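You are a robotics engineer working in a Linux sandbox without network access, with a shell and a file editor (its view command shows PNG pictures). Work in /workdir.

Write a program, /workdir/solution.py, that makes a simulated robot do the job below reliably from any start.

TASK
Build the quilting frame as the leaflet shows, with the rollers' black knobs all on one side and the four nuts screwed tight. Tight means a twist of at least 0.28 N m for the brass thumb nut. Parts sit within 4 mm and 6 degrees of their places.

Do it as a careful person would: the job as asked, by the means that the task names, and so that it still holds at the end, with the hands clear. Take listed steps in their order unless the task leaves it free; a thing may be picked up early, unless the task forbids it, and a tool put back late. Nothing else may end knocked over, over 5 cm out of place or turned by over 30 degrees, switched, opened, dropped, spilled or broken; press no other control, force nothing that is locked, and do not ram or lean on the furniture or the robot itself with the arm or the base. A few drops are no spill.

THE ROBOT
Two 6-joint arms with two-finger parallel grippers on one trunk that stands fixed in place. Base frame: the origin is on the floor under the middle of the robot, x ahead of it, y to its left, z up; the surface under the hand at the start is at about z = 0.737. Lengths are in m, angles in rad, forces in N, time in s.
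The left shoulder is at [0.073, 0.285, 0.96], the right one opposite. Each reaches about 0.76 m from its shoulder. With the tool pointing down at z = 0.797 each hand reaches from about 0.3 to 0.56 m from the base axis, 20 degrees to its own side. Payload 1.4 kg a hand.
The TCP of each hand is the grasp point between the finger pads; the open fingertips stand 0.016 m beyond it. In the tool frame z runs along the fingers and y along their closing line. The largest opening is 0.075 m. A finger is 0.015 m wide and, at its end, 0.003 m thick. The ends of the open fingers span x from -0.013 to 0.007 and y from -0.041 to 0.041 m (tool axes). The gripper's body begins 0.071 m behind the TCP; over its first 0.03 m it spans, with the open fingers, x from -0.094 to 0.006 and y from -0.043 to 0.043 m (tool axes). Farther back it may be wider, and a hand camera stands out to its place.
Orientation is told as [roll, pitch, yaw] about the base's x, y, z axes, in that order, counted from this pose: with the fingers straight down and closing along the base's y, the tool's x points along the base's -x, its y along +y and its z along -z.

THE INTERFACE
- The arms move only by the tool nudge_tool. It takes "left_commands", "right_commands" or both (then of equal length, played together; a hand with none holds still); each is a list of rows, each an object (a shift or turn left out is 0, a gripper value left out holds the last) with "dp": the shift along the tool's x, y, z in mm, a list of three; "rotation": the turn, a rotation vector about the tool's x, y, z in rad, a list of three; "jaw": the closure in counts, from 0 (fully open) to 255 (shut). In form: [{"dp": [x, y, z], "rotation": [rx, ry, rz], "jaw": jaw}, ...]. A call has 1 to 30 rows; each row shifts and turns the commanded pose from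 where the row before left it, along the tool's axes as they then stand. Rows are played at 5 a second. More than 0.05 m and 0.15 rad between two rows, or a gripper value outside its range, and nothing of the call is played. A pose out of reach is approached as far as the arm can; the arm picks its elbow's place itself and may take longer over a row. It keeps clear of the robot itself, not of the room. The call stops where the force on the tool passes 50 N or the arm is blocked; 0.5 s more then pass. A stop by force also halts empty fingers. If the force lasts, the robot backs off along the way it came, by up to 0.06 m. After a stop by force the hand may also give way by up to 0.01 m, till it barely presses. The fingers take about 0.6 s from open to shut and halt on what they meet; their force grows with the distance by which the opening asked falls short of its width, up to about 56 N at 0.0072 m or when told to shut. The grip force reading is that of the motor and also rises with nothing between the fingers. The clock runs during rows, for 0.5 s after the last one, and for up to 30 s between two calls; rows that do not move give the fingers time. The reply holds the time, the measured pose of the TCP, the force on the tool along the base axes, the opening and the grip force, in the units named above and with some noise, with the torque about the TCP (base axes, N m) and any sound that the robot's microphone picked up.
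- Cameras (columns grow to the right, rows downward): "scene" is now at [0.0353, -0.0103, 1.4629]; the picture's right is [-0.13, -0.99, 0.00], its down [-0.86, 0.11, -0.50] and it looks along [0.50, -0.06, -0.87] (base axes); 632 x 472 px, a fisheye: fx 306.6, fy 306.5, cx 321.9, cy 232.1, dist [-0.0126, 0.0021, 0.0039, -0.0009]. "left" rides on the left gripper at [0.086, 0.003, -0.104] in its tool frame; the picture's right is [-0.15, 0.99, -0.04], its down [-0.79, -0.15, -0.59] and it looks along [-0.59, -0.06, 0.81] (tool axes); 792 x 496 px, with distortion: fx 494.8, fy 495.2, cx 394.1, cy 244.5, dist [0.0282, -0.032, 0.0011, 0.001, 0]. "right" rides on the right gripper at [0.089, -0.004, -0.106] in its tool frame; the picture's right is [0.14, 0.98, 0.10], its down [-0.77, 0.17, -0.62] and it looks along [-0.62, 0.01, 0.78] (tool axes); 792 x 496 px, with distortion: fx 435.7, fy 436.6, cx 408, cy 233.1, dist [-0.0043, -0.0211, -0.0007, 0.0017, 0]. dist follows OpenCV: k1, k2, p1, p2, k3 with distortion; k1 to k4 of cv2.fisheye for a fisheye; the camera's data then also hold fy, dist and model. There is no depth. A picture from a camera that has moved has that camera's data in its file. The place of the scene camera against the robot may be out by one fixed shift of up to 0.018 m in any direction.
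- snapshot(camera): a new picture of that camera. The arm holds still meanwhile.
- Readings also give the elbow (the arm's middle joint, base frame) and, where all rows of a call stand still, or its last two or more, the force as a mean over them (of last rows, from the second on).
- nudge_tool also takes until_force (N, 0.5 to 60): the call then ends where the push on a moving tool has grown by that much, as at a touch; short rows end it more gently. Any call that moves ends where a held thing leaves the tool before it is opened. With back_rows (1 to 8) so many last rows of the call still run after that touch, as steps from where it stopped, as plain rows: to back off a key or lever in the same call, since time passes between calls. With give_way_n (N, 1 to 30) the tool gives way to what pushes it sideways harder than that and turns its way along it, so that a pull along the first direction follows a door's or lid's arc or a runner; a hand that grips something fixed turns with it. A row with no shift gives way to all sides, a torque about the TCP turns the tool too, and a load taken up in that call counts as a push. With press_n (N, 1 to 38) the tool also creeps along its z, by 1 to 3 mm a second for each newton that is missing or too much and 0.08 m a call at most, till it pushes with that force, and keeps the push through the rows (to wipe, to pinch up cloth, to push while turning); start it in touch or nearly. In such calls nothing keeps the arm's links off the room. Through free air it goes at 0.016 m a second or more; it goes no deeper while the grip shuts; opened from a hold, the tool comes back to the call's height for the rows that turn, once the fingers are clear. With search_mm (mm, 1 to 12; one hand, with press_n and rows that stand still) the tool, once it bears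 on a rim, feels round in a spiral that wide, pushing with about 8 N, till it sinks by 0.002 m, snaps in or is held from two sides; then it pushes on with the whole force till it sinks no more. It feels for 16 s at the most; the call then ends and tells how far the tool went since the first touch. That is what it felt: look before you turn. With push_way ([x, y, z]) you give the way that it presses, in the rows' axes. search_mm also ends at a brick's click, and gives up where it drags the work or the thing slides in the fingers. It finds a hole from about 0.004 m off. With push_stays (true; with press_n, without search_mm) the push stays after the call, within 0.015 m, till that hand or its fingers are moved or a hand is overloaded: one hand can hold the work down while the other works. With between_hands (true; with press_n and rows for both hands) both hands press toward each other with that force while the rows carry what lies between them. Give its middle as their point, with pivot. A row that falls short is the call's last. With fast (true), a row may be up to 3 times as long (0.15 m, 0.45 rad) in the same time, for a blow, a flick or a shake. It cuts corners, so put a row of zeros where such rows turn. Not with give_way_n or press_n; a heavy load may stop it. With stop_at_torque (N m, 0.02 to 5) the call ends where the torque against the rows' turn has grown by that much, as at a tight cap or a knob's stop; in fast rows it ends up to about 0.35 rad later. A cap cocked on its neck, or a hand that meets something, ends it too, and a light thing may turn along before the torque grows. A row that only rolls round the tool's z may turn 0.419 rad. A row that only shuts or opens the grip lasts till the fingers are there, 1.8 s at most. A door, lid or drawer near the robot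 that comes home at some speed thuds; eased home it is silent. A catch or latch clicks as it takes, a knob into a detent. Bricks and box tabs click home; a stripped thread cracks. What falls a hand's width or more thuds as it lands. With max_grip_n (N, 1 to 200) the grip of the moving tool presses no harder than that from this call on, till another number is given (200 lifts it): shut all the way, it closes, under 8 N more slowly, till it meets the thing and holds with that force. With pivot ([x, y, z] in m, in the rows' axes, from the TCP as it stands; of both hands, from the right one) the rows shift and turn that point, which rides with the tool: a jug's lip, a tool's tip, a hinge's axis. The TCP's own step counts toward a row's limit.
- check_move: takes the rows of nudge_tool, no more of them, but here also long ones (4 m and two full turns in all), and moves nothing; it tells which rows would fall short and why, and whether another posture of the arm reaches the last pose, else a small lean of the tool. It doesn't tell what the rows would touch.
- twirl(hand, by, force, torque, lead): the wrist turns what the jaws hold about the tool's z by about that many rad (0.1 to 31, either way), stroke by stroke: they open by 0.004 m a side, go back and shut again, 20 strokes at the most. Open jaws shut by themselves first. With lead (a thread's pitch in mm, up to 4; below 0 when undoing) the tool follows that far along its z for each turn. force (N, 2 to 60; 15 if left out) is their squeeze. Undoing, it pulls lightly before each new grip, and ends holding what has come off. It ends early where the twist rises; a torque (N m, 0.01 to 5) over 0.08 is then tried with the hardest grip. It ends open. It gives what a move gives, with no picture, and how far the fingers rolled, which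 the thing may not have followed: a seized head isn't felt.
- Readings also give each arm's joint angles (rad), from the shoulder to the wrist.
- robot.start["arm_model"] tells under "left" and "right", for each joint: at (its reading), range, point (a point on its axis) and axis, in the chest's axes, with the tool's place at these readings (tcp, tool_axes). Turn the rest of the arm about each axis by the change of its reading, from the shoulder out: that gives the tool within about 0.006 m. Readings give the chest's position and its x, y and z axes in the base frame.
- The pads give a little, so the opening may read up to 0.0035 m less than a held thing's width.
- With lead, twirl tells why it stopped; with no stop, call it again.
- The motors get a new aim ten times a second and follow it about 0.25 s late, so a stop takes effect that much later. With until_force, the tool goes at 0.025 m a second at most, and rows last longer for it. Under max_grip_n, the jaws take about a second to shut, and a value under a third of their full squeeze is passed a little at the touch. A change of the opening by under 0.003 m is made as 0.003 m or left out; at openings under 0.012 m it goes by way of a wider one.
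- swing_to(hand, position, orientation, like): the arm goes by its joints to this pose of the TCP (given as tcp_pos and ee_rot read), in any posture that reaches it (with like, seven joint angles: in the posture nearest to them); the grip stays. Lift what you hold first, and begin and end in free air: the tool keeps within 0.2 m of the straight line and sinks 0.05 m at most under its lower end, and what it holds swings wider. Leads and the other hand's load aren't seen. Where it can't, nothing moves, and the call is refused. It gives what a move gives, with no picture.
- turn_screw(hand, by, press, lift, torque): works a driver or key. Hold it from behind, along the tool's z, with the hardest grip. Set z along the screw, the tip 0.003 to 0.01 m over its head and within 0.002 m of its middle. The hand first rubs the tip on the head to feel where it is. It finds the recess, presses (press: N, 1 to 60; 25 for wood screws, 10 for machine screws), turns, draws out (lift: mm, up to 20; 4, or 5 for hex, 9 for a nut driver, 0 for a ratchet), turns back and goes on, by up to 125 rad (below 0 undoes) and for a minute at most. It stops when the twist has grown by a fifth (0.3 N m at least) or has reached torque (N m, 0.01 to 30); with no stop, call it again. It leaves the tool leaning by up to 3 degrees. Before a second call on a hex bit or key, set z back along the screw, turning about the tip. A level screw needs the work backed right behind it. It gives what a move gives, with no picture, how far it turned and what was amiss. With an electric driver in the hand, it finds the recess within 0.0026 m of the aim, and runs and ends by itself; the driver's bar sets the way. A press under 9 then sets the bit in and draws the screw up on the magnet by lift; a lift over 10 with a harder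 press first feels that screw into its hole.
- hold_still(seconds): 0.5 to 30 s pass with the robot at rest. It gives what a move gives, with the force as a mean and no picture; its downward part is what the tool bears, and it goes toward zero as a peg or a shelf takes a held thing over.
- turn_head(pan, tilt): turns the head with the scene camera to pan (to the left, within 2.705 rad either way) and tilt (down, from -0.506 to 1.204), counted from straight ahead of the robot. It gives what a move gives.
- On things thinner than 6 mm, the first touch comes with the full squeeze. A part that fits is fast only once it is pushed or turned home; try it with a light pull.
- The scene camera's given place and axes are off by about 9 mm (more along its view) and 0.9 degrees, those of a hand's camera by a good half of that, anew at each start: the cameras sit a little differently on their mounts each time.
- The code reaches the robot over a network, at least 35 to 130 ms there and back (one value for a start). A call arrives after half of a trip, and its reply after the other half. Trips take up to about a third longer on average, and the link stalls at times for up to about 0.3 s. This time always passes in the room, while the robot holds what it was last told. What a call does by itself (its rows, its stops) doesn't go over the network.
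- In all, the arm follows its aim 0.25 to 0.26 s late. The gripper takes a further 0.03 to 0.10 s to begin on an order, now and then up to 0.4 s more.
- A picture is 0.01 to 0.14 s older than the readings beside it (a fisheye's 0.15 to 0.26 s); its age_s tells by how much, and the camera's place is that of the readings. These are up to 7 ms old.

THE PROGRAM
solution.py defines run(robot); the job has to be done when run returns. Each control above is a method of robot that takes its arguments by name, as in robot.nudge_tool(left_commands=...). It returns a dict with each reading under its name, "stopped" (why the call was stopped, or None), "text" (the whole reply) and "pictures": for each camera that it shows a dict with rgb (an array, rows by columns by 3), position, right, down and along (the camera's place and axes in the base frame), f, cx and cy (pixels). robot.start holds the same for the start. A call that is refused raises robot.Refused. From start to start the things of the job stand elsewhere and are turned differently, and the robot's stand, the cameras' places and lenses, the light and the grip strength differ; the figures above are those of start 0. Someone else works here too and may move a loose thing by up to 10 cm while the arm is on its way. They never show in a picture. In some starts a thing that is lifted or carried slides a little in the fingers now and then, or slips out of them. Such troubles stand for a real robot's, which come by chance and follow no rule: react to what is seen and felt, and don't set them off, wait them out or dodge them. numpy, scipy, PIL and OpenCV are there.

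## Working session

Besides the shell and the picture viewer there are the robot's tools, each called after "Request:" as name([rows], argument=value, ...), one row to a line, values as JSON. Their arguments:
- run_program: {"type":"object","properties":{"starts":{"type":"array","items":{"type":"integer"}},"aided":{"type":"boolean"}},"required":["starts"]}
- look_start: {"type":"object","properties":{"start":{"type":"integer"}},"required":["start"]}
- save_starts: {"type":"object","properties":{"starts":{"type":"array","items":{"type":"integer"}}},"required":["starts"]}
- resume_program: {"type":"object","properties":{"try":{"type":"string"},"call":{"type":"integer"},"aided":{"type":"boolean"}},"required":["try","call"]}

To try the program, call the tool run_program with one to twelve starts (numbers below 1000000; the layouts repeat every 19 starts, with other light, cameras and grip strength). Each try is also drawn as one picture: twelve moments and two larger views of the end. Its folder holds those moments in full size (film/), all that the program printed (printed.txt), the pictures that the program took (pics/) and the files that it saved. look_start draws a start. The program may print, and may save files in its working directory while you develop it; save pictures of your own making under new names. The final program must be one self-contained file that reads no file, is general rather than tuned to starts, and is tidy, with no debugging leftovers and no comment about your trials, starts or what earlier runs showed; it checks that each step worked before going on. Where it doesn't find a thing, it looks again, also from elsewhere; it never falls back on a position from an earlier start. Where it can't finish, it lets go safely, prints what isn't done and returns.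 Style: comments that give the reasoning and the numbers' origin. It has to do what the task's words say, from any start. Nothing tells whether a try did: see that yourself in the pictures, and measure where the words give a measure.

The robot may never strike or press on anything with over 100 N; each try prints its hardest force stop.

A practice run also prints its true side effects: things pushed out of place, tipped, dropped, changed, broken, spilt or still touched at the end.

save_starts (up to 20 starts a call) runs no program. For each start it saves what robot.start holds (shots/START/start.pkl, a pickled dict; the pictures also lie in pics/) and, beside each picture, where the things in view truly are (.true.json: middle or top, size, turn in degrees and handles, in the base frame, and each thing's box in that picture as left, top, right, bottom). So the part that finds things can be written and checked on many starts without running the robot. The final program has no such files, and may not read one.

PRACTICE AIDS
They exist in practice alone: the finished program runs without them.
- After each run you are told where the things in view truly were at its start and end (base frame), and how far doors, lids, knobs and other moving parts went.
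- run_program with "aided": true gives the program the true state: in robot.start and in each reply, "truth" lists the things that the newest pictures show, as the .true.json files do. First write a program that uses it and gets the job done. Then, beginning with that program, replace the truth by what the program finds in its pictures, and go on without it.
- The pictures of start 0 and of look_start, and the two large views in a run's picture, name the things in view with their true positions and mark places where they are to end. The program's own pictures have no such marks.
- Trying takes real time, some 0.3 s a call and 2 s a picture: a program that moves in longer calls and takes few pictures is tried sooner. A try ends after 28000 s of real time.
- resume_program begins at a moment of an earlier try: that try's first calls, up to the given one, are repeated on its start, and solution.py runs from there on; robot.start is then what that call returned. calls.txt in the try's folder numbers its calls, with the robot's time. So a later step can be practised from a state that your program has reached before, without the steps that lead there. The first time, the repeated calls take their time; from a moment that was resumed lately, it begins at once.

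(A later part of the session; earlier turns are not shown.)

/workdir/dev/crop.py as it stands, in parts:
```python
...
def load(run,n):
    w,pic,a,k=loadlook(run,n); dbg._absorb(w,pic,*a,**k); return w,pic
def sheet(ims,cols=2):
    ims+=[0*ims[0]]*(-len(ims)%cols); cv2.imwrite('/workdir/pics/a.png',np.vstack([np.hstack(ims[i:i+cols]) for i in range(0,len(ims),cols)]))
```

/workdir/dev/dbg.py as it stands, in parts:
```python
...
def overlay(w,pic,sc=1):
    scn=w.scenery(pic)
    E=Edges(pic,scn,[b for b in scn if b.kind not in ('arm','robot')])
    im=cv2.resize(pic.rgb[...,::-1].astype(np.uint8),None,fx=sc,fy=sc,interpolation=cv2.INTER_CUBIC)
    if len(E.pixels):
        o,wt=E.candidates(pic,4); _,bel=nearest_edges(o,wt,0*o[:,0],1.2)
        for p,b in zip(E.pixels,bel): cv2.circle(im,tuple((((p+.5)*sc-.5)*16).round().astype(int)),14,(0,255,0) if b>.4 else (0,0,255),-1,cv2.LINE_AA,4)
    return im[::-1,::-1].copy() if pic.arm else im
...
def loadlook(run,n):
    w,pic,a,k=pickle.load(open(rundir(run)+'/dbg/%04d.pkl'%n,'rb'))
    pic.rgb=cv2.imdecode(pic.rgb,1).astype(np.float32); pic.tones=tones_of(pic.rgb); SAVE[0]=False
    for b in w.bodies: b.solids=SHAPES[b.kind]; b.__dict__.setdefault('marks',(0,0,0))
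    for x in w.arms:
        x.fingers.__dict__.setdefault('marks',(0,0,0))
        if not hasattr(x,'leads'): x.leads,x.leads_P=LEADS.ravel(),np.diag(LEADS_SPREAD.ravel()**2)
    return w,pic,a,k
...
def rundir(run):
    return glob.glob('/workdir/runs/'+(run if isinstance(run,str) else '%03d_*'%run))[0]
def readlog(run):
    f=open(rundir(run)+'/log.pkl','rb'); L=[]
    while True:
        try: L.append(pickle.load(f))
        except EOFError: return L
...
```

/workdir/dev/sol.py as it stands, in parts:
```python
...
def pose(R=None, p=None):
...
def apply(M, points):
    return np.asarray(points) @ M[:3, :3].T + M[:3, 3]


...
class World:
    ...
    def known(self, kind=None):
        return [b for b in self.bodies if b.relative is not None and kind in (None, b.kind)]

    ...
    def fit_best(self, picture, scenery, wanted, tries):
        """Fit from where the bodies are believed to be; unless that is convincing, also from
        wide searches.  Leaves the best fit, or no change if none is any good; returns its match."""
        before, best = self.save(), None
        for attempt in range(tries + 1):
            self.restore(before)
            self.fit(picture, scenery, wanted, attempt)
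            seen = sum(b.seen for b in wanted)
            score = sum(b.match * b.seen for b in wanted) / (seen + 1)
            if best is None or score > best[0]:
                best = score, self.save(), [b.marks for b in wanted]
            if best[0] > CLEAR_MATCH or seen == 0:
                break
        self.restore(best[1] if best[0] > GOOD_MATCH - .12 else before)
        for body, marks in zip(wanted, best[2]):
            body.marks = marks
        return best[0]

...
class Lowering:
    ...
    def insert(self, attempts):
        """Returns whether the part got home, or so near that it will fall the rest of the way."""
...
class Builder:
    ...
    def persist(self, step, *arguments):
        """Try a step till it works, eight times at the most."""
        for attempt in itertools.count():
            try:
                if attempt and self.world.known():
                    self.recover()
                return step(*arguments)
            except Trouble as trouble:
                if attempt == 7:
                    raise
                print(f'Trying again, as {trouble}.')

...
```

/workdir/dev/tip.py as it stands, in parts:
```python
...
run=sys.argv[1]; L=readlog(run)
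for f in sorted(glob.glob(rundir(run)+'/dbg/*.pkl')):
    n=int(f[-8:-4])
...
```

Request:
run_program(starts=[209,211,212,213,216,217,218,221,223,224,226,227], aided=true)

```text
start 209: the program ran to its end; ended at 1821 s after 763 calls; force stops 0; side effects: none; picture: runs/034_start209/film.png
truly, at the start (base frame, m): frame leg middle [0.249, -0.373, 0.814], turned 86.0 degrees; frame leg middle [0.315, -0.377, 0.814], turned 86.0 degrees; frame leg middle [0.382, -0.381, 0.814], turned 86.0 degrees; frame leg middle [0.448, -0.385, 0.814], turned 86.0 degrees; notched rail middle [0.416, 0.18, 0.758], turned 169.0 degrees; notched rail middle [0.461, -0.455, 0.748], turned 6.0 degrees; quilt roller middle [0.396, 0.37, 0.763], turned -4.0 degrees; quilt roller middle [0.392, 0.314, 0.763], turned -4.0 degrees; quilt roller middle [0.388, 0.257, 0.763], turned -4.0 degrees; keeper bar middle [0.396, -0.304, 0.752], turned 173.0 degrees; keeper bar middle [0.214, -0.274, 0.752], turned 89.0 degrees; brass thumb nut middle [0.271, 0.118, 0.753], turned -53.0 degrees; brass thumb nut middle [0.269, 0.058, 0.753], turned 61.0 degrees; brass thumb nut middle [0.267, -0.017, 0.753], turned 53.0 degrees; brass thumb nut middle [0.258, -0.114, 0.753], turned -17.0 degrees; project board middle [0.372, -0.005, 0.753], turned -94.0 degrees
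truly, at the end (base frame, m): frame leg middle [0.34, 0.125, 0.814], turned -4.0 degrees; frame leg middle [0.461, -0.136, 0.814], turned 87.0 degrees; frame leg middle [0.482, 0.114, 0.814], turned -95.0 degrees; frame leg middle [0.319, -0.124, 0.814], turned -4.0 degrees; notched rail middle [0.416, 0.18, 0.758], turned 169.0 degrees; notched rail middle [0.461, -0.455, 0.748], turned 6.0 degrees; quilt roller middle [0.396, 0.37, 0.763], turned -4.0 degrees; quilt roller middle [0.392, 0.314, 0.763], turned -4.0 degrees; quilt roller middle [0.388, 0.257, 0.763], turned -4.0 degrees; keeper bar middle [0.396, -0.304, 0.752], turned 173.0 degrees; keeper bar middle [0.214, -0.274, 0.752], turned 89.0 degrees; brass thumb nut middle [0.34, 0.125, 0.879], turned 80.0 degrees; brass thumb nut middle [0.482, 0.114, 0.879], turned 59.0 degrees; brass thumb nut middle [0.461, -0.136, 0.879], turned -87.0 degrees; brass thumb nut middle [0.319, -0.124, 0.879], turned 39.0 degrees
ok: 8

start 211: the program ran to its end; ended at 1153 s after 506 calls; force stops 0; side effects: none; picture: runs/034_start211/film.png
truly, at the start (base frame, m): frame leg middle [0.358, -0.313, 0.815], turned 86.0 degrees; frame leg middle [0.425, -0.318, 0.815], turned 86.0 degrees; frame leg middle [0.491, -0.323, 0.815], turned -92.0 degrees; frame leg middle [0.558, -0.327, 0.815], turned 86.0 degrees; notched rail middle [0.505, 0.249, 0.758], turned 178.0 degrees; notched rail middle [0.596, -0.142, 0.758], turned 170.0 degrees; quilt roller middle [0.512, 0.435, 0.764], turned -4.0 degrees; quilt roller middle [0.508, 0.378, 0.764], turned -4.0 degrees; quilt roller middle [0.504, 0.321, 0.764], turned -4.0 degrees; keeper bar middle [0.496, -0.196, 0.753], turned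 -168.0 degrees; keeper bar middle [0.461, -0.261, 0.753], turned 167.0 degrees; brass thumb nut middle [0.377, 0.144, 0.754], turned -83.0 degrees; brass thumb nut middle [0.35, 0.067, 0.754], turned 158.0 degrees; brass thumb nut middle [0.376, 0.017, 0.754], turned 144.0 degrees; brass thumb nut middle [0.36, -0.026, 0.754], turned -81.0 degrees; project board middle [0.485, 0.057, 0.754], turned -94.0 degrees
truly, at the end (base frame, m): frame leg middle [0.396, -0.282, 0.758], turned 1.0 degrees; frame leg middle [0.393, -0.147, 0.76], turned -68.0 degrees; frame leg middle [0.58, -0.077, 0.815], turned -94.0 degrees; frame leg middle [0.599, 0.175, 0.815], turned 176.0 degrees; notched rail middle [0.505, 0.249, 0.758], turned 178.0 degrees; notched rail middle [0.596, -0.142, 0.758], turned 170.0 degrees; quilt roller middle [0.512, 0.435, 0.764], turned -4.0 degrees; quilt roller middle [0.508, 0.378, 0.764], turned -4.0 degrees; quilt roller middle [0.504, 0.321, 0.764], turned -4.0 degrees; keeper bar middle [0.496, -0.196, 0.753], turned -168.0 degrees; keeper bar middle [0.465, -0.259, 0.753], turned 164.0 degrees; brass thumb nut middle [0.569, 0.162, 0.773], turned -52.0 degrees; brass thumb nut middle [0.599, 0.175, 0.882], turned 87.0 degrees; brass thumb nut middle [0.58, -0.077, 0.882], turned 86.0 degrees; brass thumb nut middle [0.36, -0.026, 0.754], turned -81.0 degrees
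! FAILED leg #315 too many views ! FAILED leg #355 there is no way to get a leg to its place ok: 4

start 212: the program ran to its end; ended at 1384 s after 671 calls; force stops 0; side effects: none; picture: runs/034_start212/film.png
truly, at the start (base frame, m): frame leg middle [0.354, -0.316, 0.827], turned 87.0 degrees; frame leg middle [0.421, -0.319, 0.827], turned 87.0 degrees; frame leg middle [0.488, -0.322, 0.827], turned 87.0 degrees; frame leg middle [0.555, -0.325, 0.827], turned -91.0 degrees; notched rail middle [0.489, 0.268, 0.77], turned 178.0 degrees; notched rail middle [0.476, -0.129, 0.77], turned -6.0 degrees; quilt roller middle [0.489, 0.436, 0.776], turned -3.0 degrees; quilt roller middle [0.487, 0.379, 0.776], turned -3.0 degrees; quilt roller middle [0.484, 0.321, 0.776], turned -3.0 degrees; keeper bar middle [0.412, -0.18, 0.765], turned 170.0 degrees; keeper bar middle [0.408, -0.247, 0.765], turned -167.0 degrees; brass thumb nut middle [0.366, 0.174, 0.765], turned -20.0 degrees; brass thumb nut middle [0.339, 0.086, 0.765], turned -105.0 degrees; brass thumb nut middle [0.334, 0.03, 0.765], turned 4.0 degrees; brass thumb nut middle [0.349, -0.056, 0.765], turned -39.0 degrees
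truly, at the end (base frame, m): frame leg middle [0.44, 0.188, 0.827], turned 86.0 degrees; frame leg middle [0.567, -0.074, 0.827], turned -5.0 degrees; frame leg middle [0.504, -0.33, 0.789], turned 89.0 degrees; frame leg middle [0.584, 0.178, 0.827], turned -94.0 degrees; notched rail middle [0.489, 0.268, 0.77], turned 178.0 degrees; notched rail middle [0.476, -0.129, 0.77], turned -6.0 degrees; quilt roller middle [0.49, 0.436, 0.776], turned -3.0 degrees; quilt roller middle [0.487, 0.379, 0.776], turned -3.0 degrees; quilt roller middle [0.484, 0.321, 0.776], turned -3.0 degrees; keeper bar middle [0.412, -0.18, 0.765], turned 170.0 degrees; keeper bar middle [0.408, -0.247, 0.765], turned -167.0 degrees; brass thumb nut middle [0.584, 0.178, 0.895], turned 26.0 degrees; brass thumb nut middle [0.44, 0.188, 0.895], turned 42.0 degrees; brass thumb nut middle [0.567, -0.074, 0.895], turned -90.0 degrees; brass thumb nut middle [0.372, 0.02, 0.765], turned -180.0 degrees
! FAILED leg #338 there is no way to get a leg to its place ok: 6

start 213: the program ran to its end; ended at 1618 s after 736 calls; force stops 0; side effects: none; picture: runs/034_start213/film.png
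truly, at the start (base frame, m): frame leg middle [0.473, -0.389, 0.819], turned 95.0 degrees; frame leg middle [0.539, -0.383, 0.819], turned 95.0 degrees; frame leg middle [0.604, -0.378, 0.819], turned 95.0 degrees; frame leg middle [0.669, -0.373, 0.819], turned 95.0 degrees; notched rail middle [0.527, 0.178, 0.764], turned -165.0 degrees; notched rail middle [0.721, -0.037, 0.753], turned -85.0 degrees; quilt roller middle [0.511, 0.357, 0.77], turned 5.0 degrees; quilt roller middle [0.516, 0.301, 0.77], turned 5.0 degrees; quilt roller middle [0.52, 0.245, 0.77], turned 5.0 degrees; keeper bar middle [0.451, -0.298, 0.758], turned 174.0 degrees; keeper bar middle [0.625, -0.319, 0.758], turned 14.0 degrees; brass thumb nut middle [0.444, 0.072, 0.759], turned -145.0 degrees; brass thumb nut middle [0.437, -0.005, 0.759], turned 36.0 degrees; brass thumb nut middle [0.448, -0.049, 0.759], turned 68.0 degrees; brass thumb nut middle [0.453, -0.086, 0.759], turned -52.0 degrees
truly, at the end (base frame, m): frame leg middle [0.487, 0.108, 0.819], turned 6.0 degrees; frame leg middle [0.627, 0.121, 0.819], turned -175.0 degrees; frame leg middle [0.651, -0.125, 0.819], turned 96.0 degrees; frame leg middle [0.511, -0.138, 0.819], turned 96.0 degrees; notched rail middle [0.527, 0.178, 0.764], turned -165.0 degrees; notched rail middle [0.721, -0.037, 0.753], turned -85.0 degrees; quilt roller middle [0.511, 0.357, 0.77], turned 5.0 degrees; quilt roller middle [0.516, 0.301, 0.77], turned 5.0 degrees; quilt roller middle [0.52, 0.245, 0.77], turned 5.0 degrees; keeper bar middle [0.451, -0.298, 0.758], turned 174.0 degrees; keeper bar middle [0.625, -0.308, 0.758], turned 6.0 degrees; brass thumb nut middle [0.627, 0.121, 0.885], turned 172.0 degrees; brass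 thumb nut middle [0.487, 0.108, 0.885], turned 114.0 degrees; brass thumb nut middle [0.511, -0.138, 0.885], turned 168.0 degrees; brass thumb nut middle [0.651, -0.125, 0.885], turned -3.0 degrees
ok: 8

start 216: the program ran to its end; ended at 1032 s after 417 calls; force stops 0; side effects: none; picture: runs/034_start216/film.png
truly, at the start (base frame, m): frame leg middle [0.35, -0.267, 0.807], turned 176.0 degrees; frame leg middle [0.416, -0.269, 0.807], turned 180.0 degrees; frame leg middle [0.481, -0.271, 0.807], turned 88.0 degrees; frame leg middle [0.546, -0.273, 0.807], turned -93.0 degrees; notched rail middle [0.461, 0.294, 0.752], turned 177.0 degrees; notched rail middle [0.484, -0.096, 0.752], turned 167.0 degrees; quilt roller middle [0.474, 0.468, 0.757], turned -2.0 degrees; quilt roller middle [0.472, 0.412, 0.757], turned -2.0 degrees; quilt roller middle [0.47, 0.356, 0.757], turned -2.0 degrees; keeper bar middle [0.457, -0.167, 0.746], turned -169.0 degrees; keeper bar middle [0.469, -0.226, 0.746], turned -180.0 degrees; brass thumb nut middle [0.361, 0.194, 0.747], turned -158.0 degrees; brass thumb nut middle [0.325, 0.129, 0.747], turned -12.0 degrees; brass thumb nut middle [0.362, 0.083, 0.747], turned 147.0 degrees; brass thumb nut middle [0.353, 0.027, 0.747], turned 110.0 degrees; project board middle [0.461, 0.098, 0.747], turned -92.0 degrees
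truly, at the end (base frame, m): frame leg middle [0.308, -0.304, 0.773], turned 177.0 degrees; frame leg middle [0.556, 0.155, 0.807], turned -95.0 degrees; frame leg middle [0.444, -0.329, 0.807], turned 85.0 degrees; frame leg middle [0.508, -0.335, 0.807], turned -96.0 degrees; notched rail middle [0.457, 0.237, 0.752], turned 174.0 degrees; notched rail middle [0.457, -0.154, 0.752], turned 164.0 degrees; quilt roller middle [0.48, 0.409, 0.757], turned -5.0 degrees; quilt roller middle [0.474, 0.353, 0.757], turned -5.0 degrees; quilt roller middle [0.469, 0.298, 0.757], turned -5.0 degrees; keeper bar middle [0.426, -0.223, 0.746], turned -173.0 degrees; keeper bar middle [0.435, -0.283, 0.746], turned 177.0 degrees; brass thumb nut middle [0.556, 0.155, 0.872], turned 133.0 degrees; brass thumb nut middle [0.311, 0.079, 0.747], turned -15.0 degrees; brass thumb nut middle [0.346, 0.032, 0.747], turned 143.0 degrees; brass thumb nut middle [0.333, -0.023, 0.747], turned 107.0 degrees
! FAILED leg #188 too many views ! FAILED leg #198 no leg is to be seen ! FAILED leg #206 no leg is to be seen ok: 2

start 217: the program ran to its end; ended at 956 s after 427 calls; force stops 0; side effects: none; picture: runs/034_start217/film.png
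truly, at the start (base frame, m): frame leg middle [0.391, -0.404, 0.824], turned 88.0 degrees; frame leg middle [0.459, -0.406, 0.824], turned 88.0 degrees; frame leg middle [0.527, -0.408, 0.824], turned 88.0 degrees; frame leg middle [0.595, -0.41, 0.824], turned 88.0 degrees; notched rail middle [0.518, 0.173, 0.767], turned 175.0 degrees; notched rail middle [0.535, -0.477, 0.755], turned -9.0 degrees; quilt roller middle [0.513, 0.36, 0.773], turned -2.0 degrees; quilt roller middle [0.512, 0.302, 0.773], turned -2.0 degrees; quilt roller middle [0.51, 0.244, 0.773], turned -2.0 degrees; keeper bar middle [0.507, -0.294, 0.761], turned 152.0 degrees; keeper bar middle [0.443, -0.337, 0.761], turned -12.0 degrees; brass thumb nut middle [0.387, 0.093, 0.762], turned 82.0 degrees; brass thumb nut middle [0.383, -0.015, 0.762], turned -26.0 degrees; brass thumb nut middle [0.381, -0.068, 0.762], turned -170.0 degrees; brass thumb nut middle [0.397, -0.132, 0.762], turned -85.0 degrees
truly, at the end (base frame, m): frame leg middle [0.606, -0.155, 0.824], turned 179.0 degrees; frame leg middle [0.61, 0.101, 0.824], turned -180.0 degrees; frame leg middle [0.559, -0.395, 0.825], turned 96.0 degrees; frame leg middle [0.607, -0.341, 0.772], turned 88.0 degrees; notched rail middle [0.518, 0.173, 0.767], turned 175.0 degrees; notched rail middle [0.535, -0.477, 0.755], turned -9.0 degrees; quilt roller middle [0.513, 0.36, 0.773], turned -2.0 degrees; quilt roller middle [0.512, 0.302, 0.773], turned -2.0 degrees; quilt roller middle [0.51, 0.244, 0.773], turned -2.0 degrees; keeper bar middle [0.507, -0.294, 0.761], turned 152.0 degrees; keeper bar middle [0.443, -0.337, 0.761], turned -12.0 degrees; brass thumb nut middle [0.61, 0.101, 0.89], turned 89.0 degrees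; brass thumb nut middle [0.381, -0.068, 0.762], turned -170.0 degrees; brass thumb nut middle [0.606, -0.155, 0.89], turned -3.0 degrees
! FAILED leg #264 too many views ! FAILED leg #302 there is no way to get a leg to its place ok: 4

start 218: the program ran to its end; ended at 1318 s after 582 calls; force stops 0; side effects: frame nut2 was dropped, not set down; picture: runs/034_start218/film.png
truly, at the start (base frame, m): frame leg middle [0.39, -0.275, 0.824], turned 87.0 degrees; frame leg middle [0.456, -0.278, 0.824], turned 87.0 degrees; frame leg middle [0.522, -0.281, 0.824], turned -89.0 degrees; frame leg middle [0.589, -0.284, 0.824], turned 87.0 degrees; notched rail middle [0.389, 0.323, 0.768], turned -11.0 degrees; notched rail middle [0.506, -0.12, 0.768], turned -16.0 degrees; quilt roller middle [0.526, 0.469, 0.774], turned -3.0 degrees; quilt roller middle [0.523, 0.412, 0.774], turned -3.0 degrees; quilt roller middle [0.52, 0.355, 0.774], turned -3.0 degrees; keeper bar middle [0.585, -0.19, 0.763], turned 20.0 degrees; keeper bar middle [0.575, -0.334, 0.757], turned 176.0 degrees; brass thumb nut middle [0.396, 0.189, 0.764], turned 78.0 degrees; brass thumb nut middle [0.408, 0.137, 0.764], turned 136.0 degrees; brass thumb nut middle [0.411, 0.065, 0.764], turned -166.0 degrees; brass thumb nut middle [0.396, 0.013, 0.764], turned -67.0 degrees; project board middle [0.507, 0.094, 0.764], turned -93.0 degrees
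truly, at the end (base frame, m): frame leg middle [0.609, 0.213, 0.824], turned 89.0 degrees; frame leg middle [0.467, 0.218, 0.824], turned -90.0 degrees; frame leg middle [0.601, -0.037, 0.824], turned -92.0 degrees; frame leg middle [0.665, -0.285, 0.769], turned 90.0 degrees; notched rail middle [0.39, 0.323, 0.768], turned -11.0 degrees; notched rail middle [0.506, -0.12, 0.768], turned -16.0 degrees; quilt roller middle [0.526, 0.469, 0.774], turned -3.0 degrees; quilt roller middle [0.523, 0.412, 0.774], turned -3.0 degrees; quilt roller middle [0.52, 0.355, 0.774], turned -3.0 degrees; keeper bar middle [0.585, -0.19, 0.763], turned 20.0 degrees; keeper bar middle [0.575, -0.334, 0.757], turned 176.0 degrees; brass thumb nut middle [0.609, 0.213, 0.89], turned 53.0 degrees; brass thumb nut middle [0.423, 0.203, 0.764], turned -32.0 degrees; brass thumb nut middle [0.467, 0.218, 0.89], turned 115.0 degrees; brass thumb nut middle [0.601, -0.037, 0.89], turned -130.0 degrees
! FAILED leg #404 a leg is no longer where it was ok: 6

start 221: the program ran to its end; ended at 1780 s after 795 calls; force stops 0; side effects: none; picture: runs/034_start221/film.png
truly, at the start (base frame, m): frame leg middle [0.433, -0.317, 0.819], turned 92.0 degrees; frame leg middle [0.5, -0.314, 0.819], turned 92.0 degrees; frame leg middle [0.566, -0.312, 0.819], turned 92.0 degrees; frame leg middle [0.633, -0.31, 0.819], turned -173.0 degrees; notched rail middle [0.51, 0.267, 0.763], turned -177.0 degrees; notched rail middle [0.584, -0.134, 0.763], turned 170.0 degrees; quilt roller middle [0.507, 0.439, 0.769], turned 2.0 degrees; quilt roller middle [0.509, 0.382, 0.769], turned 2.0 degrees; quilt roller middle [0.511, 0.325, 0.769], turned 2.0 degrees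; keeper bar middle [0.552, -0.214, 0.758], turned -2.0 degrees; keeper bar middle [0.516, -0.26, 0.758], turned -14.0 degrees; brass thumb nut middle [0.409, 0.124, 0.758], turned -15.0 degrees; brass thumb nut middle [0.417, 0.08, 0.758], turned -77.0 degrees; brass thumb nut middle [0.401, 0.001, 0.758], turned 47.0 degrees; brass thumb nut middle [0.418, -0.056, 0.758], turned -47.0 degrees; project board middle [0.52, 0.062, 0.758], turned -88.0 degrees
truly, at the end (base frame, m): frame leg middle [0.486, -0.065, 0.819], turned -179.0 degrees; frame leg middle [0.629, -0.06, 0.819], turned -179.0 degrees; frame leg middle [0.477, 0.186, 0.819], turned -180.0 degrees; frame leg middle [0.619, 0.191, 0.819], turned -178.0 degrees; notched rail middle [0.51, 0.267, 0.763], turned -177.0 degrees; notched rail middle [0.584, -0.134, 0.763], turned 170.0 degrees; quilt roller middle [0.507, 0.439, 0.769], turned 2.0 degrees; quilt roller middle [0.509, 0.382, 0.769], turned 2.0 degrees; quilt roller middle [0.511, 0.325, 0.769], turned 2.0 degrees; keeper bar middle [0.552, -0.214, 0.758], turned -2.0 degrees; keeper bar middle [0.516, -0.26, 0.758], turned -14.0 degrees; brass thumb nut middle [0.486, -0.065, 0.885], turned 110.0 degrees; brass thumb nut middle [0.619, 0.191, 0.885], turned -121.0 degrees; brass thumb nut middle [0.629, -0.06, 0.885], turned -8.0 degrees; brass thumb nut middle [0.477, 0.186, 0.885], turned -45.0 degrees
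ok: 8

start 223: the program ran to its end; ended at 2501 s after 1423 calls; force stops 0; side effects: frame nut3 was dropped, not set down; picture: runs/034_start223/film.png
truly, at the start (base frame, m): frame leg middle [0.376, -0.34, 0.826], turned 173.0 degrees; frame leg middle [0.441, -0.343, 0.826], turned 87.0 degrees; notched rail middle [0.519, 0.239, 0.77], turned 175.0 degrees; notched rail middle [0.491, -0.156, 0.77], turned 170.0 degrees; quilt roller middle [0.509, 0.401, 0.776], turned -3.0 degrees; quilt roller middle [0.507, 0.344, 0.776], turned -3.0 degrees; quilt roller middle [0.504, 0.288, 0.776], turned -3.0 degrees; keeper bar middle [0.41, -0.201, 0.764], turned 0.0 degrees; keeper bar middle [0.593, -0.248, 0.764], turned -2.0 degrees; brass thumb nut middle [0.376, 0.114, 0.765], turned 55.0 degrees; brass thumb nut middle [0.375, 0.069, 0.765], turned 38.0 degrees; brass thumb nut middle [0.367, 0.017, 0.765], turned -92.0 degrees; brass thumb nut middle [0.388, -0.071, 0.765], turned 114.0 degrees; project board middle [0.492, 0.027, 0.765], turned -93.0 degrees; frame base middle [0.525, 0.026, 0.768], turned -93.0 degrees
truly, at the end (base frame, m): frame leg middle [0.45, -0.095, 0.826], turned -2.0 degrees; frame leg middle [0.463, 0.154, 0.826], turned 89.0 degrees; frame leg middle [0.591, -0.102, 0.826], turned 178.0 degrees; frame leg middle [0.604, 0.146, 0.826], turned 87.0 degrees; notched rail middle [0.52, 0.239, 0.77], turned 175.0 degrees; notched rail middle [0.491, -0.156, 0.77], turned 170.0 degrees; quilt roller middle [0.51, 0.4, 0.776], turned -3.0 degrees; quilt roller middle [0.507, 0.344, 0.776], turned -3.0 degrees; quilt roller middle [0.505, 0.287, 0.776], turned -3.0 degrees; keeper bar middle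 [0.411, -0.201, 0.764], turned 0.0 degrees; keeper bar middle [0.594, -0.248, 0.764], turned -2.0 degrees; brass thumb nut middle [0.391, 0.054, 0.772], turned 57.0 degrees; brass thumb nut middle [0.463, 0.154, 0.891], turned -105.0 degrees; brass thumb nut middle [0.591, -0.102, 0.891], turned 78.0 degrees
! FAILED nut #451 a nut is no longer where it was ! FAILED nut #1419 a nut is no longer where it was ok: 6

start 224: the program ran to its end; ended at 1210 s after 552 calls; force stops 0; side effects: frame nut2 was dropped, not set down; picture: runs/034_start224/film.png
truly, at the start (base frame, m): frame leg middle [0.398, -0.257, 0.814], turned 89.0 degrees; frame leg middle [0.465, -0.258, 0.814], turned 180.0 degrees; frame leg middle [0.532, -0.26, 0.814], turned 92.0 degrees; frame leg middle [0.599, -0.261, 0.814], turned 89.0 degrees; notched rail middle [0.469, 0.352, 0.757], turned -2.0 degrees; notched rail middle [0.433, -0.079, 0.757], turned 8.0 degrees; quilt roller middle [0.514, 0.498, 0.763], turned -1.0 degrees; quilt roller middle [0.513, 0.441, 0.763], turned -1.0 degrees; quilt roller middle [0.511, 0.383, 0.763], turned -1.0 degrees; keeper bar middle [0.552, -0.128, 0.752], turned 178.0 degrees; keeper bar middle [0.528, -0.2, 0.752], turned -174.0 degrees; brass thumb nut middle [0.369, 0.214, 0.753], turned 158.0 degrees; brass thumb nut middle [0.407, 0.146, 0.753], turned 132.0 degrees; brass thumb nut middle [0.398, 0.106, 0.753], turned -30.0 degrees; brass thumb nut middle [0.4, 0.009, 0.753], turned -21.0 degrees; project board middle [0.506, 0.119, 0.753], turned -91.0 degrees
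truly, at the end (base frame, m): frame leg middle [0.392, -0.327, 0.758], turned -91.0 degrees; frame leg middle [0.467, 0.245, 0.814], turned -92.0 degrees; frame leg middle [0.605, -0.01, 0.814], turned 90.0 degrees; frame leg middle [0.61, 0.242, 0.814], turned 178.0 degrees; notched rail middle [0.469, 0.352, 0.757], turned -2.0 degrees; notched rail middle [0.433, -0.079, 0.757], turned 8.0 degrees; quilt roller middle [0.514, 0.498, 0.763], turned -1.0 degrees; quilt roller middle [0.513, 0.441, 0.763], turned -1.0 degrees; quilt roller middle [0.511, 0.383, 0.763], turned -1.0 degrees; keeper bar middle [0.552, -0.128, 0.752], turned 178.0 degrees; keeper bar middle [0.528, -0.2, 0.752], turned -174.0 degrees; brass thumb nut middle [0.61, 0.242, 0.881], turned -114.0 degrees; brass thumb nut middle [0.504, 0.254, 0.772], turned 134.0 degrees; brass thumb nut middle [0.467, 0.245, 0.881], turned 104.0 degrees; brass thumb nut middle [0.605, -0.01, 0.881], turned -140.0 degrees
! FAILED leg #339 there is no way to get a leg to its place ok: 6

start 226: the program ran to its end; ended at 1152 s after 502 calls; force stops 0; side effects: frame nut1 was dropped, not set down; picture: runs/034_start226/film.png
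truly, at the start (base frame, m): frame leg middle [0.412, -0.373, 0.825], turned 98.0 degrees; frame leg middle [0.482, -0.368, 0.825], turned 94.0 degrees; frame leg middle [0.551, -0.364, 0.825], turned 94.0 degrees; frame leg middle [0.621, -0.359, 0.825], turned 94.0 degrees; notched rail middle [0.409, 0.23, 0.766], turned 15.0 degrees; notched rail middle [0.504, -0.18, 0.766], turned -176.0 degrees; quilt roller middle [0.464, 0.419, 0.772], turned 4.0 degrees; quilt roller middle [0.468, 0.359, 0.772], turned 4.0 degrees; quilt roller middle [0.472, 0.3, 0.772], turned 4.0 degrees; keeper bar middle [0.553, -0.224, 0.76], turned -176.0 degrees; keeper bar middle [0.547, -0.277, 0.76], turned 177.0 degrees; brass thumb nut middle [0.376, 0.125, 0.761], turned -142.0 degrees; brass thumb nut middle [0.35, 0.062, 0.761], turned -101.0 degrees; brass thumb nut middle [0.361, 0.003, 0.761], turned 127.0 degrees; brass thumb nut middle [0.388, -0.091, 0.761], turned -13.0 degrees; project board middle [0.49, 0.026, 0.761], turned -86.0 degrees
truly, at the end (base frame, m): frame leg middle [0.606, -0.097, 0.825], turned 94.0 degrees; frame leg middle [0.587, 0.165, 0.825], turned -87.0 degrees; frame leg middle [0.621, -0.358, 0.786], turned 96.0 degrees; frame leg middle [0.726, -0.343, 0.759], turned 97.0 degrees; notched rail middle [0.409, 0.23, 0.766], turned 15.0 degrees; notched rail middle [0.504, -0.18, 0.766], turned -176.0 degrees; quilt roller middle [0.464, 0.419, 0.772], turned 4.0 degrees; quilt roller middle [0.468, 0.359, 0.772], turned 4.0 degrees; quilt roller middle [0.472, 0.3, 0.772], turned 4.0 degrees; keeper bar middle [0.553, -0.224, 0.76], turned -176.0 degrees; keeper bar middle [0.547, -0.277, 0.76], turned 177.0 degrees; brass thumb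 nut middle [0.361, 0.137, 0.761], turned -67.0 degrees; brass thumb nut middle [0.587, 0.165, 0.895], turned -141.0 degrees; brass thumb nut middle [0.361, 0.003, 0.761], turned 127.0 degrees; brass thumb nut middle [0.606, -0.097, 0.895], turned 58.0 degrees
! FAILED leg #305 too many views ! FAILED leg #377 there is no way to get a leg to its place ok: 4

start 227: the program ran to its end; ended at 1188 s after 529 calls; force stops 0; side effects: frame nut2 was dropped, not set down; picture: runs/034_start227/film.png
truly, at the start (base frame, m): frame leg middle [0.268, -0.311, 0.814], turned 84.0 degrees; frame leg middle [0.333, -0.318, 0.814], turned 169.0 degrees; frame leg middle [0.397, -0.325, 0.814], turned 173.0 degrees; frame leg middle [0.462, -0.332, 0.814], turned 84.0 degrees; notched rail middle [0.43, 0.256, 0.759], turned 169.0 degrees; notched rail middle [0.409, -0.164, 0.759], turned 168.0 degrees; quilt roller middle [0.442, 0.408, 0.764], turned -6.0 degrees; quilt roller middle [0.436, 0.353, 0.764], turned -6.0 degrees; quilt roller middle [0.43, 0.297, 0.764], turned -6.0 degrees; keeper bar middle [0.485, -0.235, 0.753], turned 174.0 degrees; keeper bar middle [0.382, -0.278, 0.753], turned -14.0 degrees; brass thumb nut middle [0.313, 0.144, 0.754], turned 176.0 degrees; brass thumb nut middle [0.301, 0.102, 0.754], turned 38.0 degrees; brass thumb nut middle [0.298, 0.046, 0.754], turned 7.0 degrees; brass thumb nut middle [0.281, -0.028, 0.754], turned -6.0 degrees; frame base middle [0.436, 0.039, 0.757], turned -96.0 degrees
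truly, at the end (base frame, m): frame leg middle [0.374, 0.167, 0.814], turned -94.0 degrees; frame leg middle [0.513, 0.153, 0.814], turned -94.0 degrees; frame leg middle [0.459, -0.332, 0.777], turned 7.0 degrees; frame leg middle [0.49, -0.09, 0.814], turned 173.0 degrees; notched rail middle [0.43, 0.256, 0.759], turned 169.0 degrees; notched rail middle [0.409, -0.164, 0.759], turned 168.0 degrees; quilt roller middle [0.442, 0.408, 0.764], turned -6.0 degrees; quilt roller middle [0.436, 0.353, 0.764], turned -6.0 degrees; quilt roller middle [0.43, 0.297, 0.764], turned -6.0 degrees; keeper bar middle [0.485, -0.235, 0.753], turned 174.0 degrees; keeper bar middle [0.382, -0.278, 0.753], turned -14.0 degrees; brass thumb nut middle [0.513, 0.153, 0.878], turned 1.0 degrees; brass thumb nut middle [0.334, 0.123, 0.754], turned 35.0 degrees; brass thumb nut middle [0.374, 0.167, 0.878], turned -6.0 degrees; brass thumb nut middle [0.49, -0.09, 0.878], turned -91.0 degrees
! FAILED leg #362 too many views ok: 6
```

```bash
cd /workdir && for r in 211 212 216 217 218 224 226 227; do echo "== $r"; grep -E "^(TAKE|Trying|!|  look)" runs/034_start$r/log.txt | awk '/^  look/{n=$2; next} {print n, $0}' | grep -v -E "TEST drop|nut" | sed -E 's/([0-9]\.[0-9]{2})[0-9]+/\1/g; s/Trying again, as/!!/; s/opening.*//' | uniq -c -f1 | tr -s ' ' | sed 's/^ 1 //' | tr '\n' ';'; echo; done
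```

```text
== 211
#19 TAKE leg 0 left True 60.00 0.02;#37 ! dropped leg #41 from 54 ;#49 TAKE leg 0 right False 22.50 0.02;#87 TAKE leg 0 left True 30.00 0.02;#132 ! ok leg;#132 TAKE leg 1 right True 37.50 0.02;#150 ! dropped leg #154 from 56 ;#162 TAKE leg 1 right True 37.50 0.02;#206 ! ok leg;#206 TAKE leg 2 right True 52.50 0.02;#223 ! dropped leg #227 from 79 ; 3 #243 !! there is no way to get a leg to its place.;#283 TAKE leg 2 right False 31.35 0.02;#289 !! a leg is no longer where it was.;#297 TAKE leg 2 right False 45.05 0.02;#303 !! a leg is no longer where it was.;#315 ! FAILED leg #315 too many views; 7 #320 !! there is no way to get a leg to its place.;#355 ! FAILED leg #355 there is no way to get a leg to its place;
== 212
#25 TAKE leg 0 left True 67.50 0.02;#44 ! dropped leg #48 from 60 ;#56 TAKE leg 0 right False 15.00 0.02;#99 TAKE leg 0 left True 22.50 0.02;#156 ! ok leg;#156 TAKE leg 1 right True 30.00 0.02;#173 ! dropped leg #177 from 61 ;#185 TAKE leg 1 right True 30.00 0.02;#220 ! ok leg;#220 TAKE leg 2 right True 15.00 0.02;#236 !! the right arm stopped: stopped in row 7 (right hand): the held thing left the tool; the commanded pose is now the measured one.;#246 TAKE leg 2 right False 15.00 0.02;#269 TAKE leg 2 left True 30.00 0.02;#298 ! ok leg; 7 #303 !! there is no way to get a leg to its place.;#338 ! FAILED leg #338 there is no way to get a leg to its place;#503 !! the left arm stopped: stopped in row 6 (left hand): the held thing left the tool; the commanded pose is now the measured one.;
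== 216
#25 TAKE leg 0 left True 52.50 0.02;#39 ! dropped leg #43 from 33 ;#51 TAKE leg 0 left True 60.00 0.02;#87 ! ok leg;#87 TAKE leg 1 right True 30.00 0.02;#104 ! dropped leg #108 from 27 ;#125 TAKE leg 1 right True 22.50 0.02;#130 !! a leg is no longer where it was.;#147 TAKE leg 1 right True 12.86 0.00;#152 !! a leg is no longer where it was.;#188 ! FAILED leg #188 too many views; 7 #191 !! no leg is to be seen.;#198 ! FAILED leg #198 no leg is to be seen; 7 #199 !! no leg is to be seen.;#206 ! FAILED leg #206 no leg is to be seen;
== 217
#27 TAKE leg 0 right True 67.50 0.02;#43 ! dropped leg #47 from 99 ;#62 TAKE leg 0 right True 67.50 0.02;#105 ! ok leg;#120 TAKE leg 1 right True 30.00 0.02;#137 ! dropped leg #141 from 22 ;#160 TAKE leg 1 right True 30.00 0.02;#201 ! ok leg; 4 #218 !! there is no way to get a leg to its place.;#264 ! FAILED leg #264 too many views; 7 #267 !! there is no way to get a leg to its place.;#302 ! FAILED leg #302 there is no way to get a leg to its place;
== 218
#41 TAKE leg 0 left True 60.00 0.02;#55 ! dropped leg #59 from 59 ;#67 TAKE leg 0 right False 15.00 0.02;#81 !! the right arm stopped: stopped in row 6 (right hand): the held thing left the tool; the commanded pose is now the measured one.;#92 TAKE leg 0 right False 15.00 0.02;#130 TAKE leg 0 left True 30.00 0.02;#179 ! ok leg;#179 TAKE leg 1 right True 45.00 0.02;#199 ! dropped leg #203 from 64 ;#221 TAKE leg 1 right True 52.50 0.02;#260 ! ok leg;#269 TAKE leg 2 right False 15.03 0.02;#284 ! dropped leg #288 from 67 ;#297 TAKE leg 2 left True 45.01 0.02;#332 ! ok leg;#332 TAKE leg 3 right True 30.00 0.02;#346 ! dropped leg #350 from 58 ;#362 !! there is no way to get a leg to its place.;#365 TAKE leg 3 right False 37.51 0.02;#369 !! a leg is no longer where it was.; 4 #382 !! there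 is no way to get a leg to its place.;#400 TAKE leg 3 right False 37.51 0.02;#404 ! FAILED leg #404 a leg is no longer where it was;
== 224
#27 TAKE leg 0 left True 60.00 0.02;#41 ! dropped leg #45 from 57 ;#53 TAKE leg 0 right False 22.50 0.02;#100 TAKE leg 0 left True 30.00 0.02;#156 ! ok leg;#156 TAKE leg 1 right True 45.00 0.02;#174 ! dropped leg #178 from 35 ;#187 TAKE leg 1 right True 45.00 0.02;#232 ! ok leg;#232 TAKE leg 2 left True 37.50 0.00;#251 ! dropped leg #255 from 81 ;#264 TAKE leg 2 left True 45.00 0.00;#300 ! ok leg; 7 #304 !! there is no way to get a leg to its place.;#339 ! FAILED leg #339 there is no way to get a leg to its place;
== 226
#23 TAKE leg 0 right False 22.50 0.02;#36 ! dropped leg #40 from 49 ;#56 TAKE leg 0 right False 15.00 0.02;#100 TAKE leg 0 left True 37.50 0.02;#137 ! ok leg;#154 TAKE leg 1 right True 37.50 0.02;#168 ! dropped leg #172 from 34 ;#190 TAKE leg 1 right True 37.50 0.02;#232 ! ok leg; 4 #252 !! there is no way to get a leg to its place.;#305 ! FAILED leg #305 too many views; 7 #314 !! there is no way to get a leg to its place.;#377 ! FAILED leg #377 there is no way to get a leg to its place;
== 227
#31 TAKE leg 0 left True 52.50 0.02;#48 ! dropped leg #52 from 28 ;#60 TAKE leg 0 left True 67.50 0.02;#102 ! ok leg;#102 TAKE leg 1 right True 15.00 0.02;#119 ! dropped leg #123 from 59 ;#136 TAKE leg 1 right True 15.00 0.02;#177 ! ok leg;#177 TAKE leg 2 right True 30.00 0.02;#196 ! dropped leg #200 from 59 ;#214 TAKE leg 2 right False 30.17 0.02;#269 TAKE leg 2 left True 15.00 0.02;#303 ! ok leg;#362 ! FAILED leg #362 too many views;
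```

```bash
cd /workdir && cat dev/crop.py dev/mont.py dev/lg.py
```

```text
import sys; sys.path.insert(0,'/workdir/dev')
from dbg import *
import dbg
def quiet(f,*a,**k):
    so=sys.stdout; sys.stdout=open('/dev/null','w')
    try: return f(*a,**k)
    finally: sys.stdout=so
def crop(w,pic,b,W=790,H=230,dots=True):
    px=pic.project(apply(b.pose,SKINS[b.kind]*w.scale)); lo,hi=px.min(0),px.max(0); c=(lo+hi)/2; sc=min(W/(hi[0]-lo[0]+24),H/(hi[1]-lo[1]+16)); s=-sc if pic.arm else sc
    A=np.array([[s,0,W/2-s*c[0]],[0,s,H/2-s*c[1]]]); im=cv2.warpAffine(np.uint8(pic.rgb[...,::-1]),A,(W,H),flags=cv2.INTER_CUBIC)
    E=Edges(pic,w.scenery(pic),[b])
    if len(E.pixels) and dots:
        o,wt=E.candidates(pic,4); _,bel=nearest_edges(o,wt,0*o[:,0],1.2)
        for p,x,st in zip(E.pixels,bel,E.strength): cv2.circle(im,tuple(((A[:,:2]@p+A[:,2])*16).round().astype(int)),int(12+20*st),(0,255,0) if x>.4 else (0,0,255),-1,cv2.LINE_AA,4)
    return im
def fit_at(w,pic,kind,p,yaw,att):
    for b in w.known(kind):
        if norm(b.pose[:2,3]-p[:2])<.04: w.forget(b)
    F=Finder(w); b=w.missing(kind)[0]; sp=min(F.proposals(pic,kind),key=lambda s:norm(s[0][:2]-p[:2])); M=F.attitudes(pic,kind,*sp)[att]
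    leans=np.ptp(w.floors(apply(M,SKINS[kind]*w.scale)))>MM
    w.put(b,w.board,M,spread(5,.5+3*leans,6*leans,2.5)); w.fit_best(pic,w.scenery(pic),[b],6); w.aim_camera(pic); return b
def load(run,n):
    w,pic,a,k=loadlook(run,n); dbg._absorb(w,pic,*a,**k); return w,pic
def sheet(ims,cols=2):
    ims+=[0*ims[0]]*(-len(ims)%cols); cv2.imwrite('/workdir/pics/a.png',np.vstack([np.hstack(ims[i:i+cols]) for i in range(0,len(ims),cols)]))
import sys,cv2,numpy as np
# usage: mont.py out cols scale files...
out,cols,sc=sys.argv[1],int(sys.argv[2]),float(sys.argv[3])
ims=[]
for f in sys.argv[4:]:
    i=cv2.imread(f)
    if i is None: print('missing',f); continue
    if ('left' in f or 'right' in f) and 'film' not in f: i=i[::-1,::-1].copy()
    i=cv2.resize(i,None,fx=sc,fy=sc,interpolation=cv2.INTER_CUBIC if sc>1 else cv2.INTER_AREA)
    cv2.putText(i,f.split('/')[-1][:-4],(3,14),0,0.45,(0,255,255),1)
    ims.append(i)
H=max(i.shape[0] for i in ims);W=max(i.shape[1] for i in ims)
ims=[cv2.copyMakeBorder(i,0,H-i.shape[0],0,W-i.shape[1],0) for i in ims]
while len(ims)%cols: ims.append(np.zeros_like(ims[0]))
cv2.imwrite(out,np.vstack([np.hstack(ims[k:k+cols]) for k in range(0,len(ims),cols)]))
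import sys,re,glob
d=glob.glob('/workdir/runs/'+sys.argv[1])[0]; a,b=int(sys.argv[2]),int(sys.argv[3]); n=0; out=''
for l in open(d+'/log.txt'):
    m=re.search(r'#(\d+)',l)
    if m: n=int(m.group(1))
    if a<=n<=b and (not l.startswith('         try') or len(sys.argv)>4):
        l=re.sub(r' s=\S+ f=\S+ \(\S+\)','',l); l=re.sub(r'\s+',' ',re.sub(r'(\.\d\d)\d+',r'\1',l)).replace('[ ','[').replace(' ]',']').strip()
        out+=('; ' if l.startswith(('lower','seen','wiggled','stroke')) else '\n')+l[:260]
print(out)
```

```bash
cd /workdir && cat > dev/legs1.py <<'E'
import sys; sys.path.insert(0,'/workdir/dev')
from crop import *
ims=[]
for a in sys.argv[1:]:
    r,n=a.split(':'); run='034_start'+r if len(r)<5 else r; n=int(n)
    ns=[int(os.path.basename(f)[:4]) for f in sorted(glob.glob(rundir(run)+'/dbg/*.pkl'))]
    for m in [m for m in ns if m<=n][::-1]:
        w,pic,_,_=loadlook(run,m)
        if pic.arm: break
    w,pic=load(run,m); T=[t for t in readlog(run)[m][2].get('truth',[]) if t['name']=='frame leg' and (t.get('tilt',0)>3 or 0)]
    print(a,m,[(t['centre'],t['tilt'],t['yaw']) for t in T])
    for b in w.known('leg'):
        if b.pose[2,2]<.995: print('    believed',apply(b.pose,[0,0,.0508*w.scale])*1000,'axis',b.pose[:3,2]*100,'x',b.pose[:3,0]*100,np.round(b.marks,2).tolist())
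    im=cv2.resize(overlay(w,pic),None,fx=.66,fy=.66,interpolation=cv2.INTER_AREA); cv2.putText(im,'%s:%d'%(r,m),(5,15),0,.5,(0,255,255),1); ims.append(im)
sheet(ims,3)
E
python dev/legs1.py 211:243 211:355 212:338 216:152 217:302 218:400 224:339 226:377 227:310
```

```text
211:243 243 [([0.396, -0.282, 0.758], 90, 4.0)]
    believed [ 407.5 -275.5  753.2] axis [ 97.1 -23.9   0. ] x [ -0.   0. 100.] [0.87, 89.55, 25.32]Traceback (most recent call last):
  File "/workdir/dev/legs1.py", line 8, in <module>
    w,pic,_,_=loadlook(run,m)
              ~~~~~~~~^^^^^^^
  File "/workdir/dev/dbg.py", line 64, in loadlook
    for b in w.bodies: b.solids=SHAPES[b.kind]; b.__dict__.setdefault('marks',(0,0,0))
                                ~~~~~~^^^^^^^^
KeyError: 'gone'
```

View /workdir/pics/a.png

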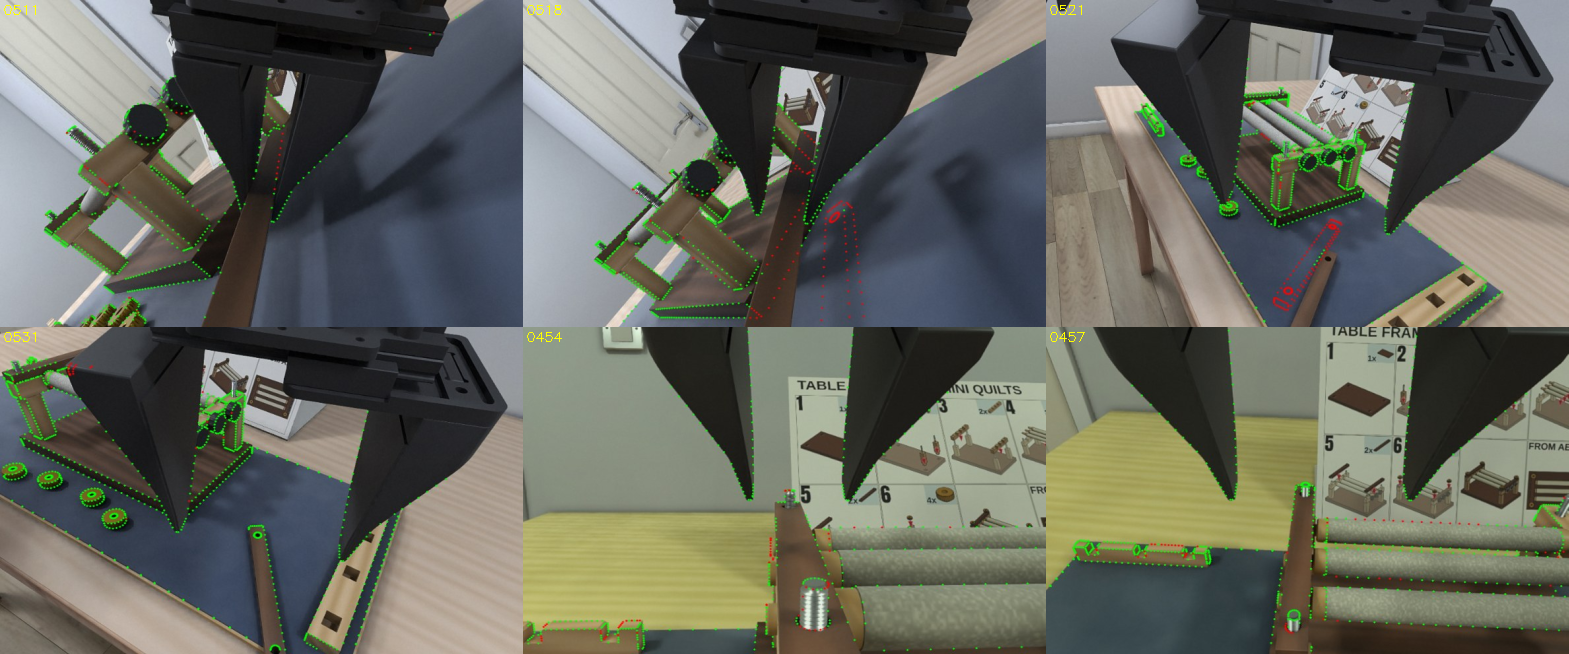

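```bash
cd /workdir && sed -i "s/for b in w.bodies: b.solids=SHAPES\[b.kind\];/for b in w.bodies: b.solids=SHAPES.get(b.kind,b.solids);/" dev/dbg.py && python dev/legs1.py 211:243 211:355 212:338 216:152 217:302 218:400 224:339 226:377 227:310
```

```text
211:243 243 [([0.396, -0.282, 0.758], 90, 4.0)]
    believed [ 407.5 -275.5  753.2] axis [ 97.1 -23.9   0. ] x [ -0.   0. 100.] [0.87, 89.55, 25.32]
211:355 355 [([0.396, -0.282, 0.758], 90, 4.0)]
    believed [ 406.7 -274.9  755.9] axis [ 97.1 -23.9   0. ] x [ -0.  -0. 100.] [0.87, 89.55, 25.05]
212:338 338 [([0.504, -0.33, 0.789], 90, 91.0)]
    believed [ 509.2 -338.1  769.5] axis [-99.5   7.4  -7.4] x [-7.6 -2.3 99.7] [0.29, 8.75, 3.26]
216:152 152 [([0.308, -0.304, 0.774], 64, 177.0)]
    believed [ 340.5 -259.5  758.5] axis [ 10.  -96.8  23.1] x [ 0.7 23.3 97.3] [0.02, 32.46, -25.81]
217:302 302 [([0.558, -0.395, 0.826], 34, 96.0), ([0.607, -0.341, 0.772], 83, 88.0)]
    believed [ 612.9 -341.6  766.8] axis [  5.5 -99.8   0. ] x [  0.   0. 100.] [0.86, 65.8, 18.12]
218:400 397 [([0.665, -0.285, 0.769], 106, 90.0)]
    believed [ 689.8 -270.5  750.6] axis [ 96.6   1.7 -25.9] x [-25.9   1.3 -96.6] [0.85, 31.11, 29.7]
224:339 339 [([0.392, -0.327, 0.758], 106, -91.0)]
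    believed [ 413.  -297.1  740.5] axis [ 44.1  86.  -25.7] x [-14.9 -21.2 -96.6] [0.71, 21.67, 14.67]
226:377 377 [([0.621, -0.358, 0.786], 90, 96.0), ([0.726, -0.343, 0.759], 98, 97.0)]
    believed [ 745.7 -320.7  751.9] axis [ 95.4   7.6 -28.9] x [28.7  3.7 95.7] [0.0, 0.0, 0.0]
    believed [223.2 473.8 742.2] axis [ 26.3  95.6 -13.1] x [  2.  -14.2 -99. ] [0.32, 47.92, -17.28]
227:310 310 [([0.459, -0.332, 0.777], 90, 15.0)]
```

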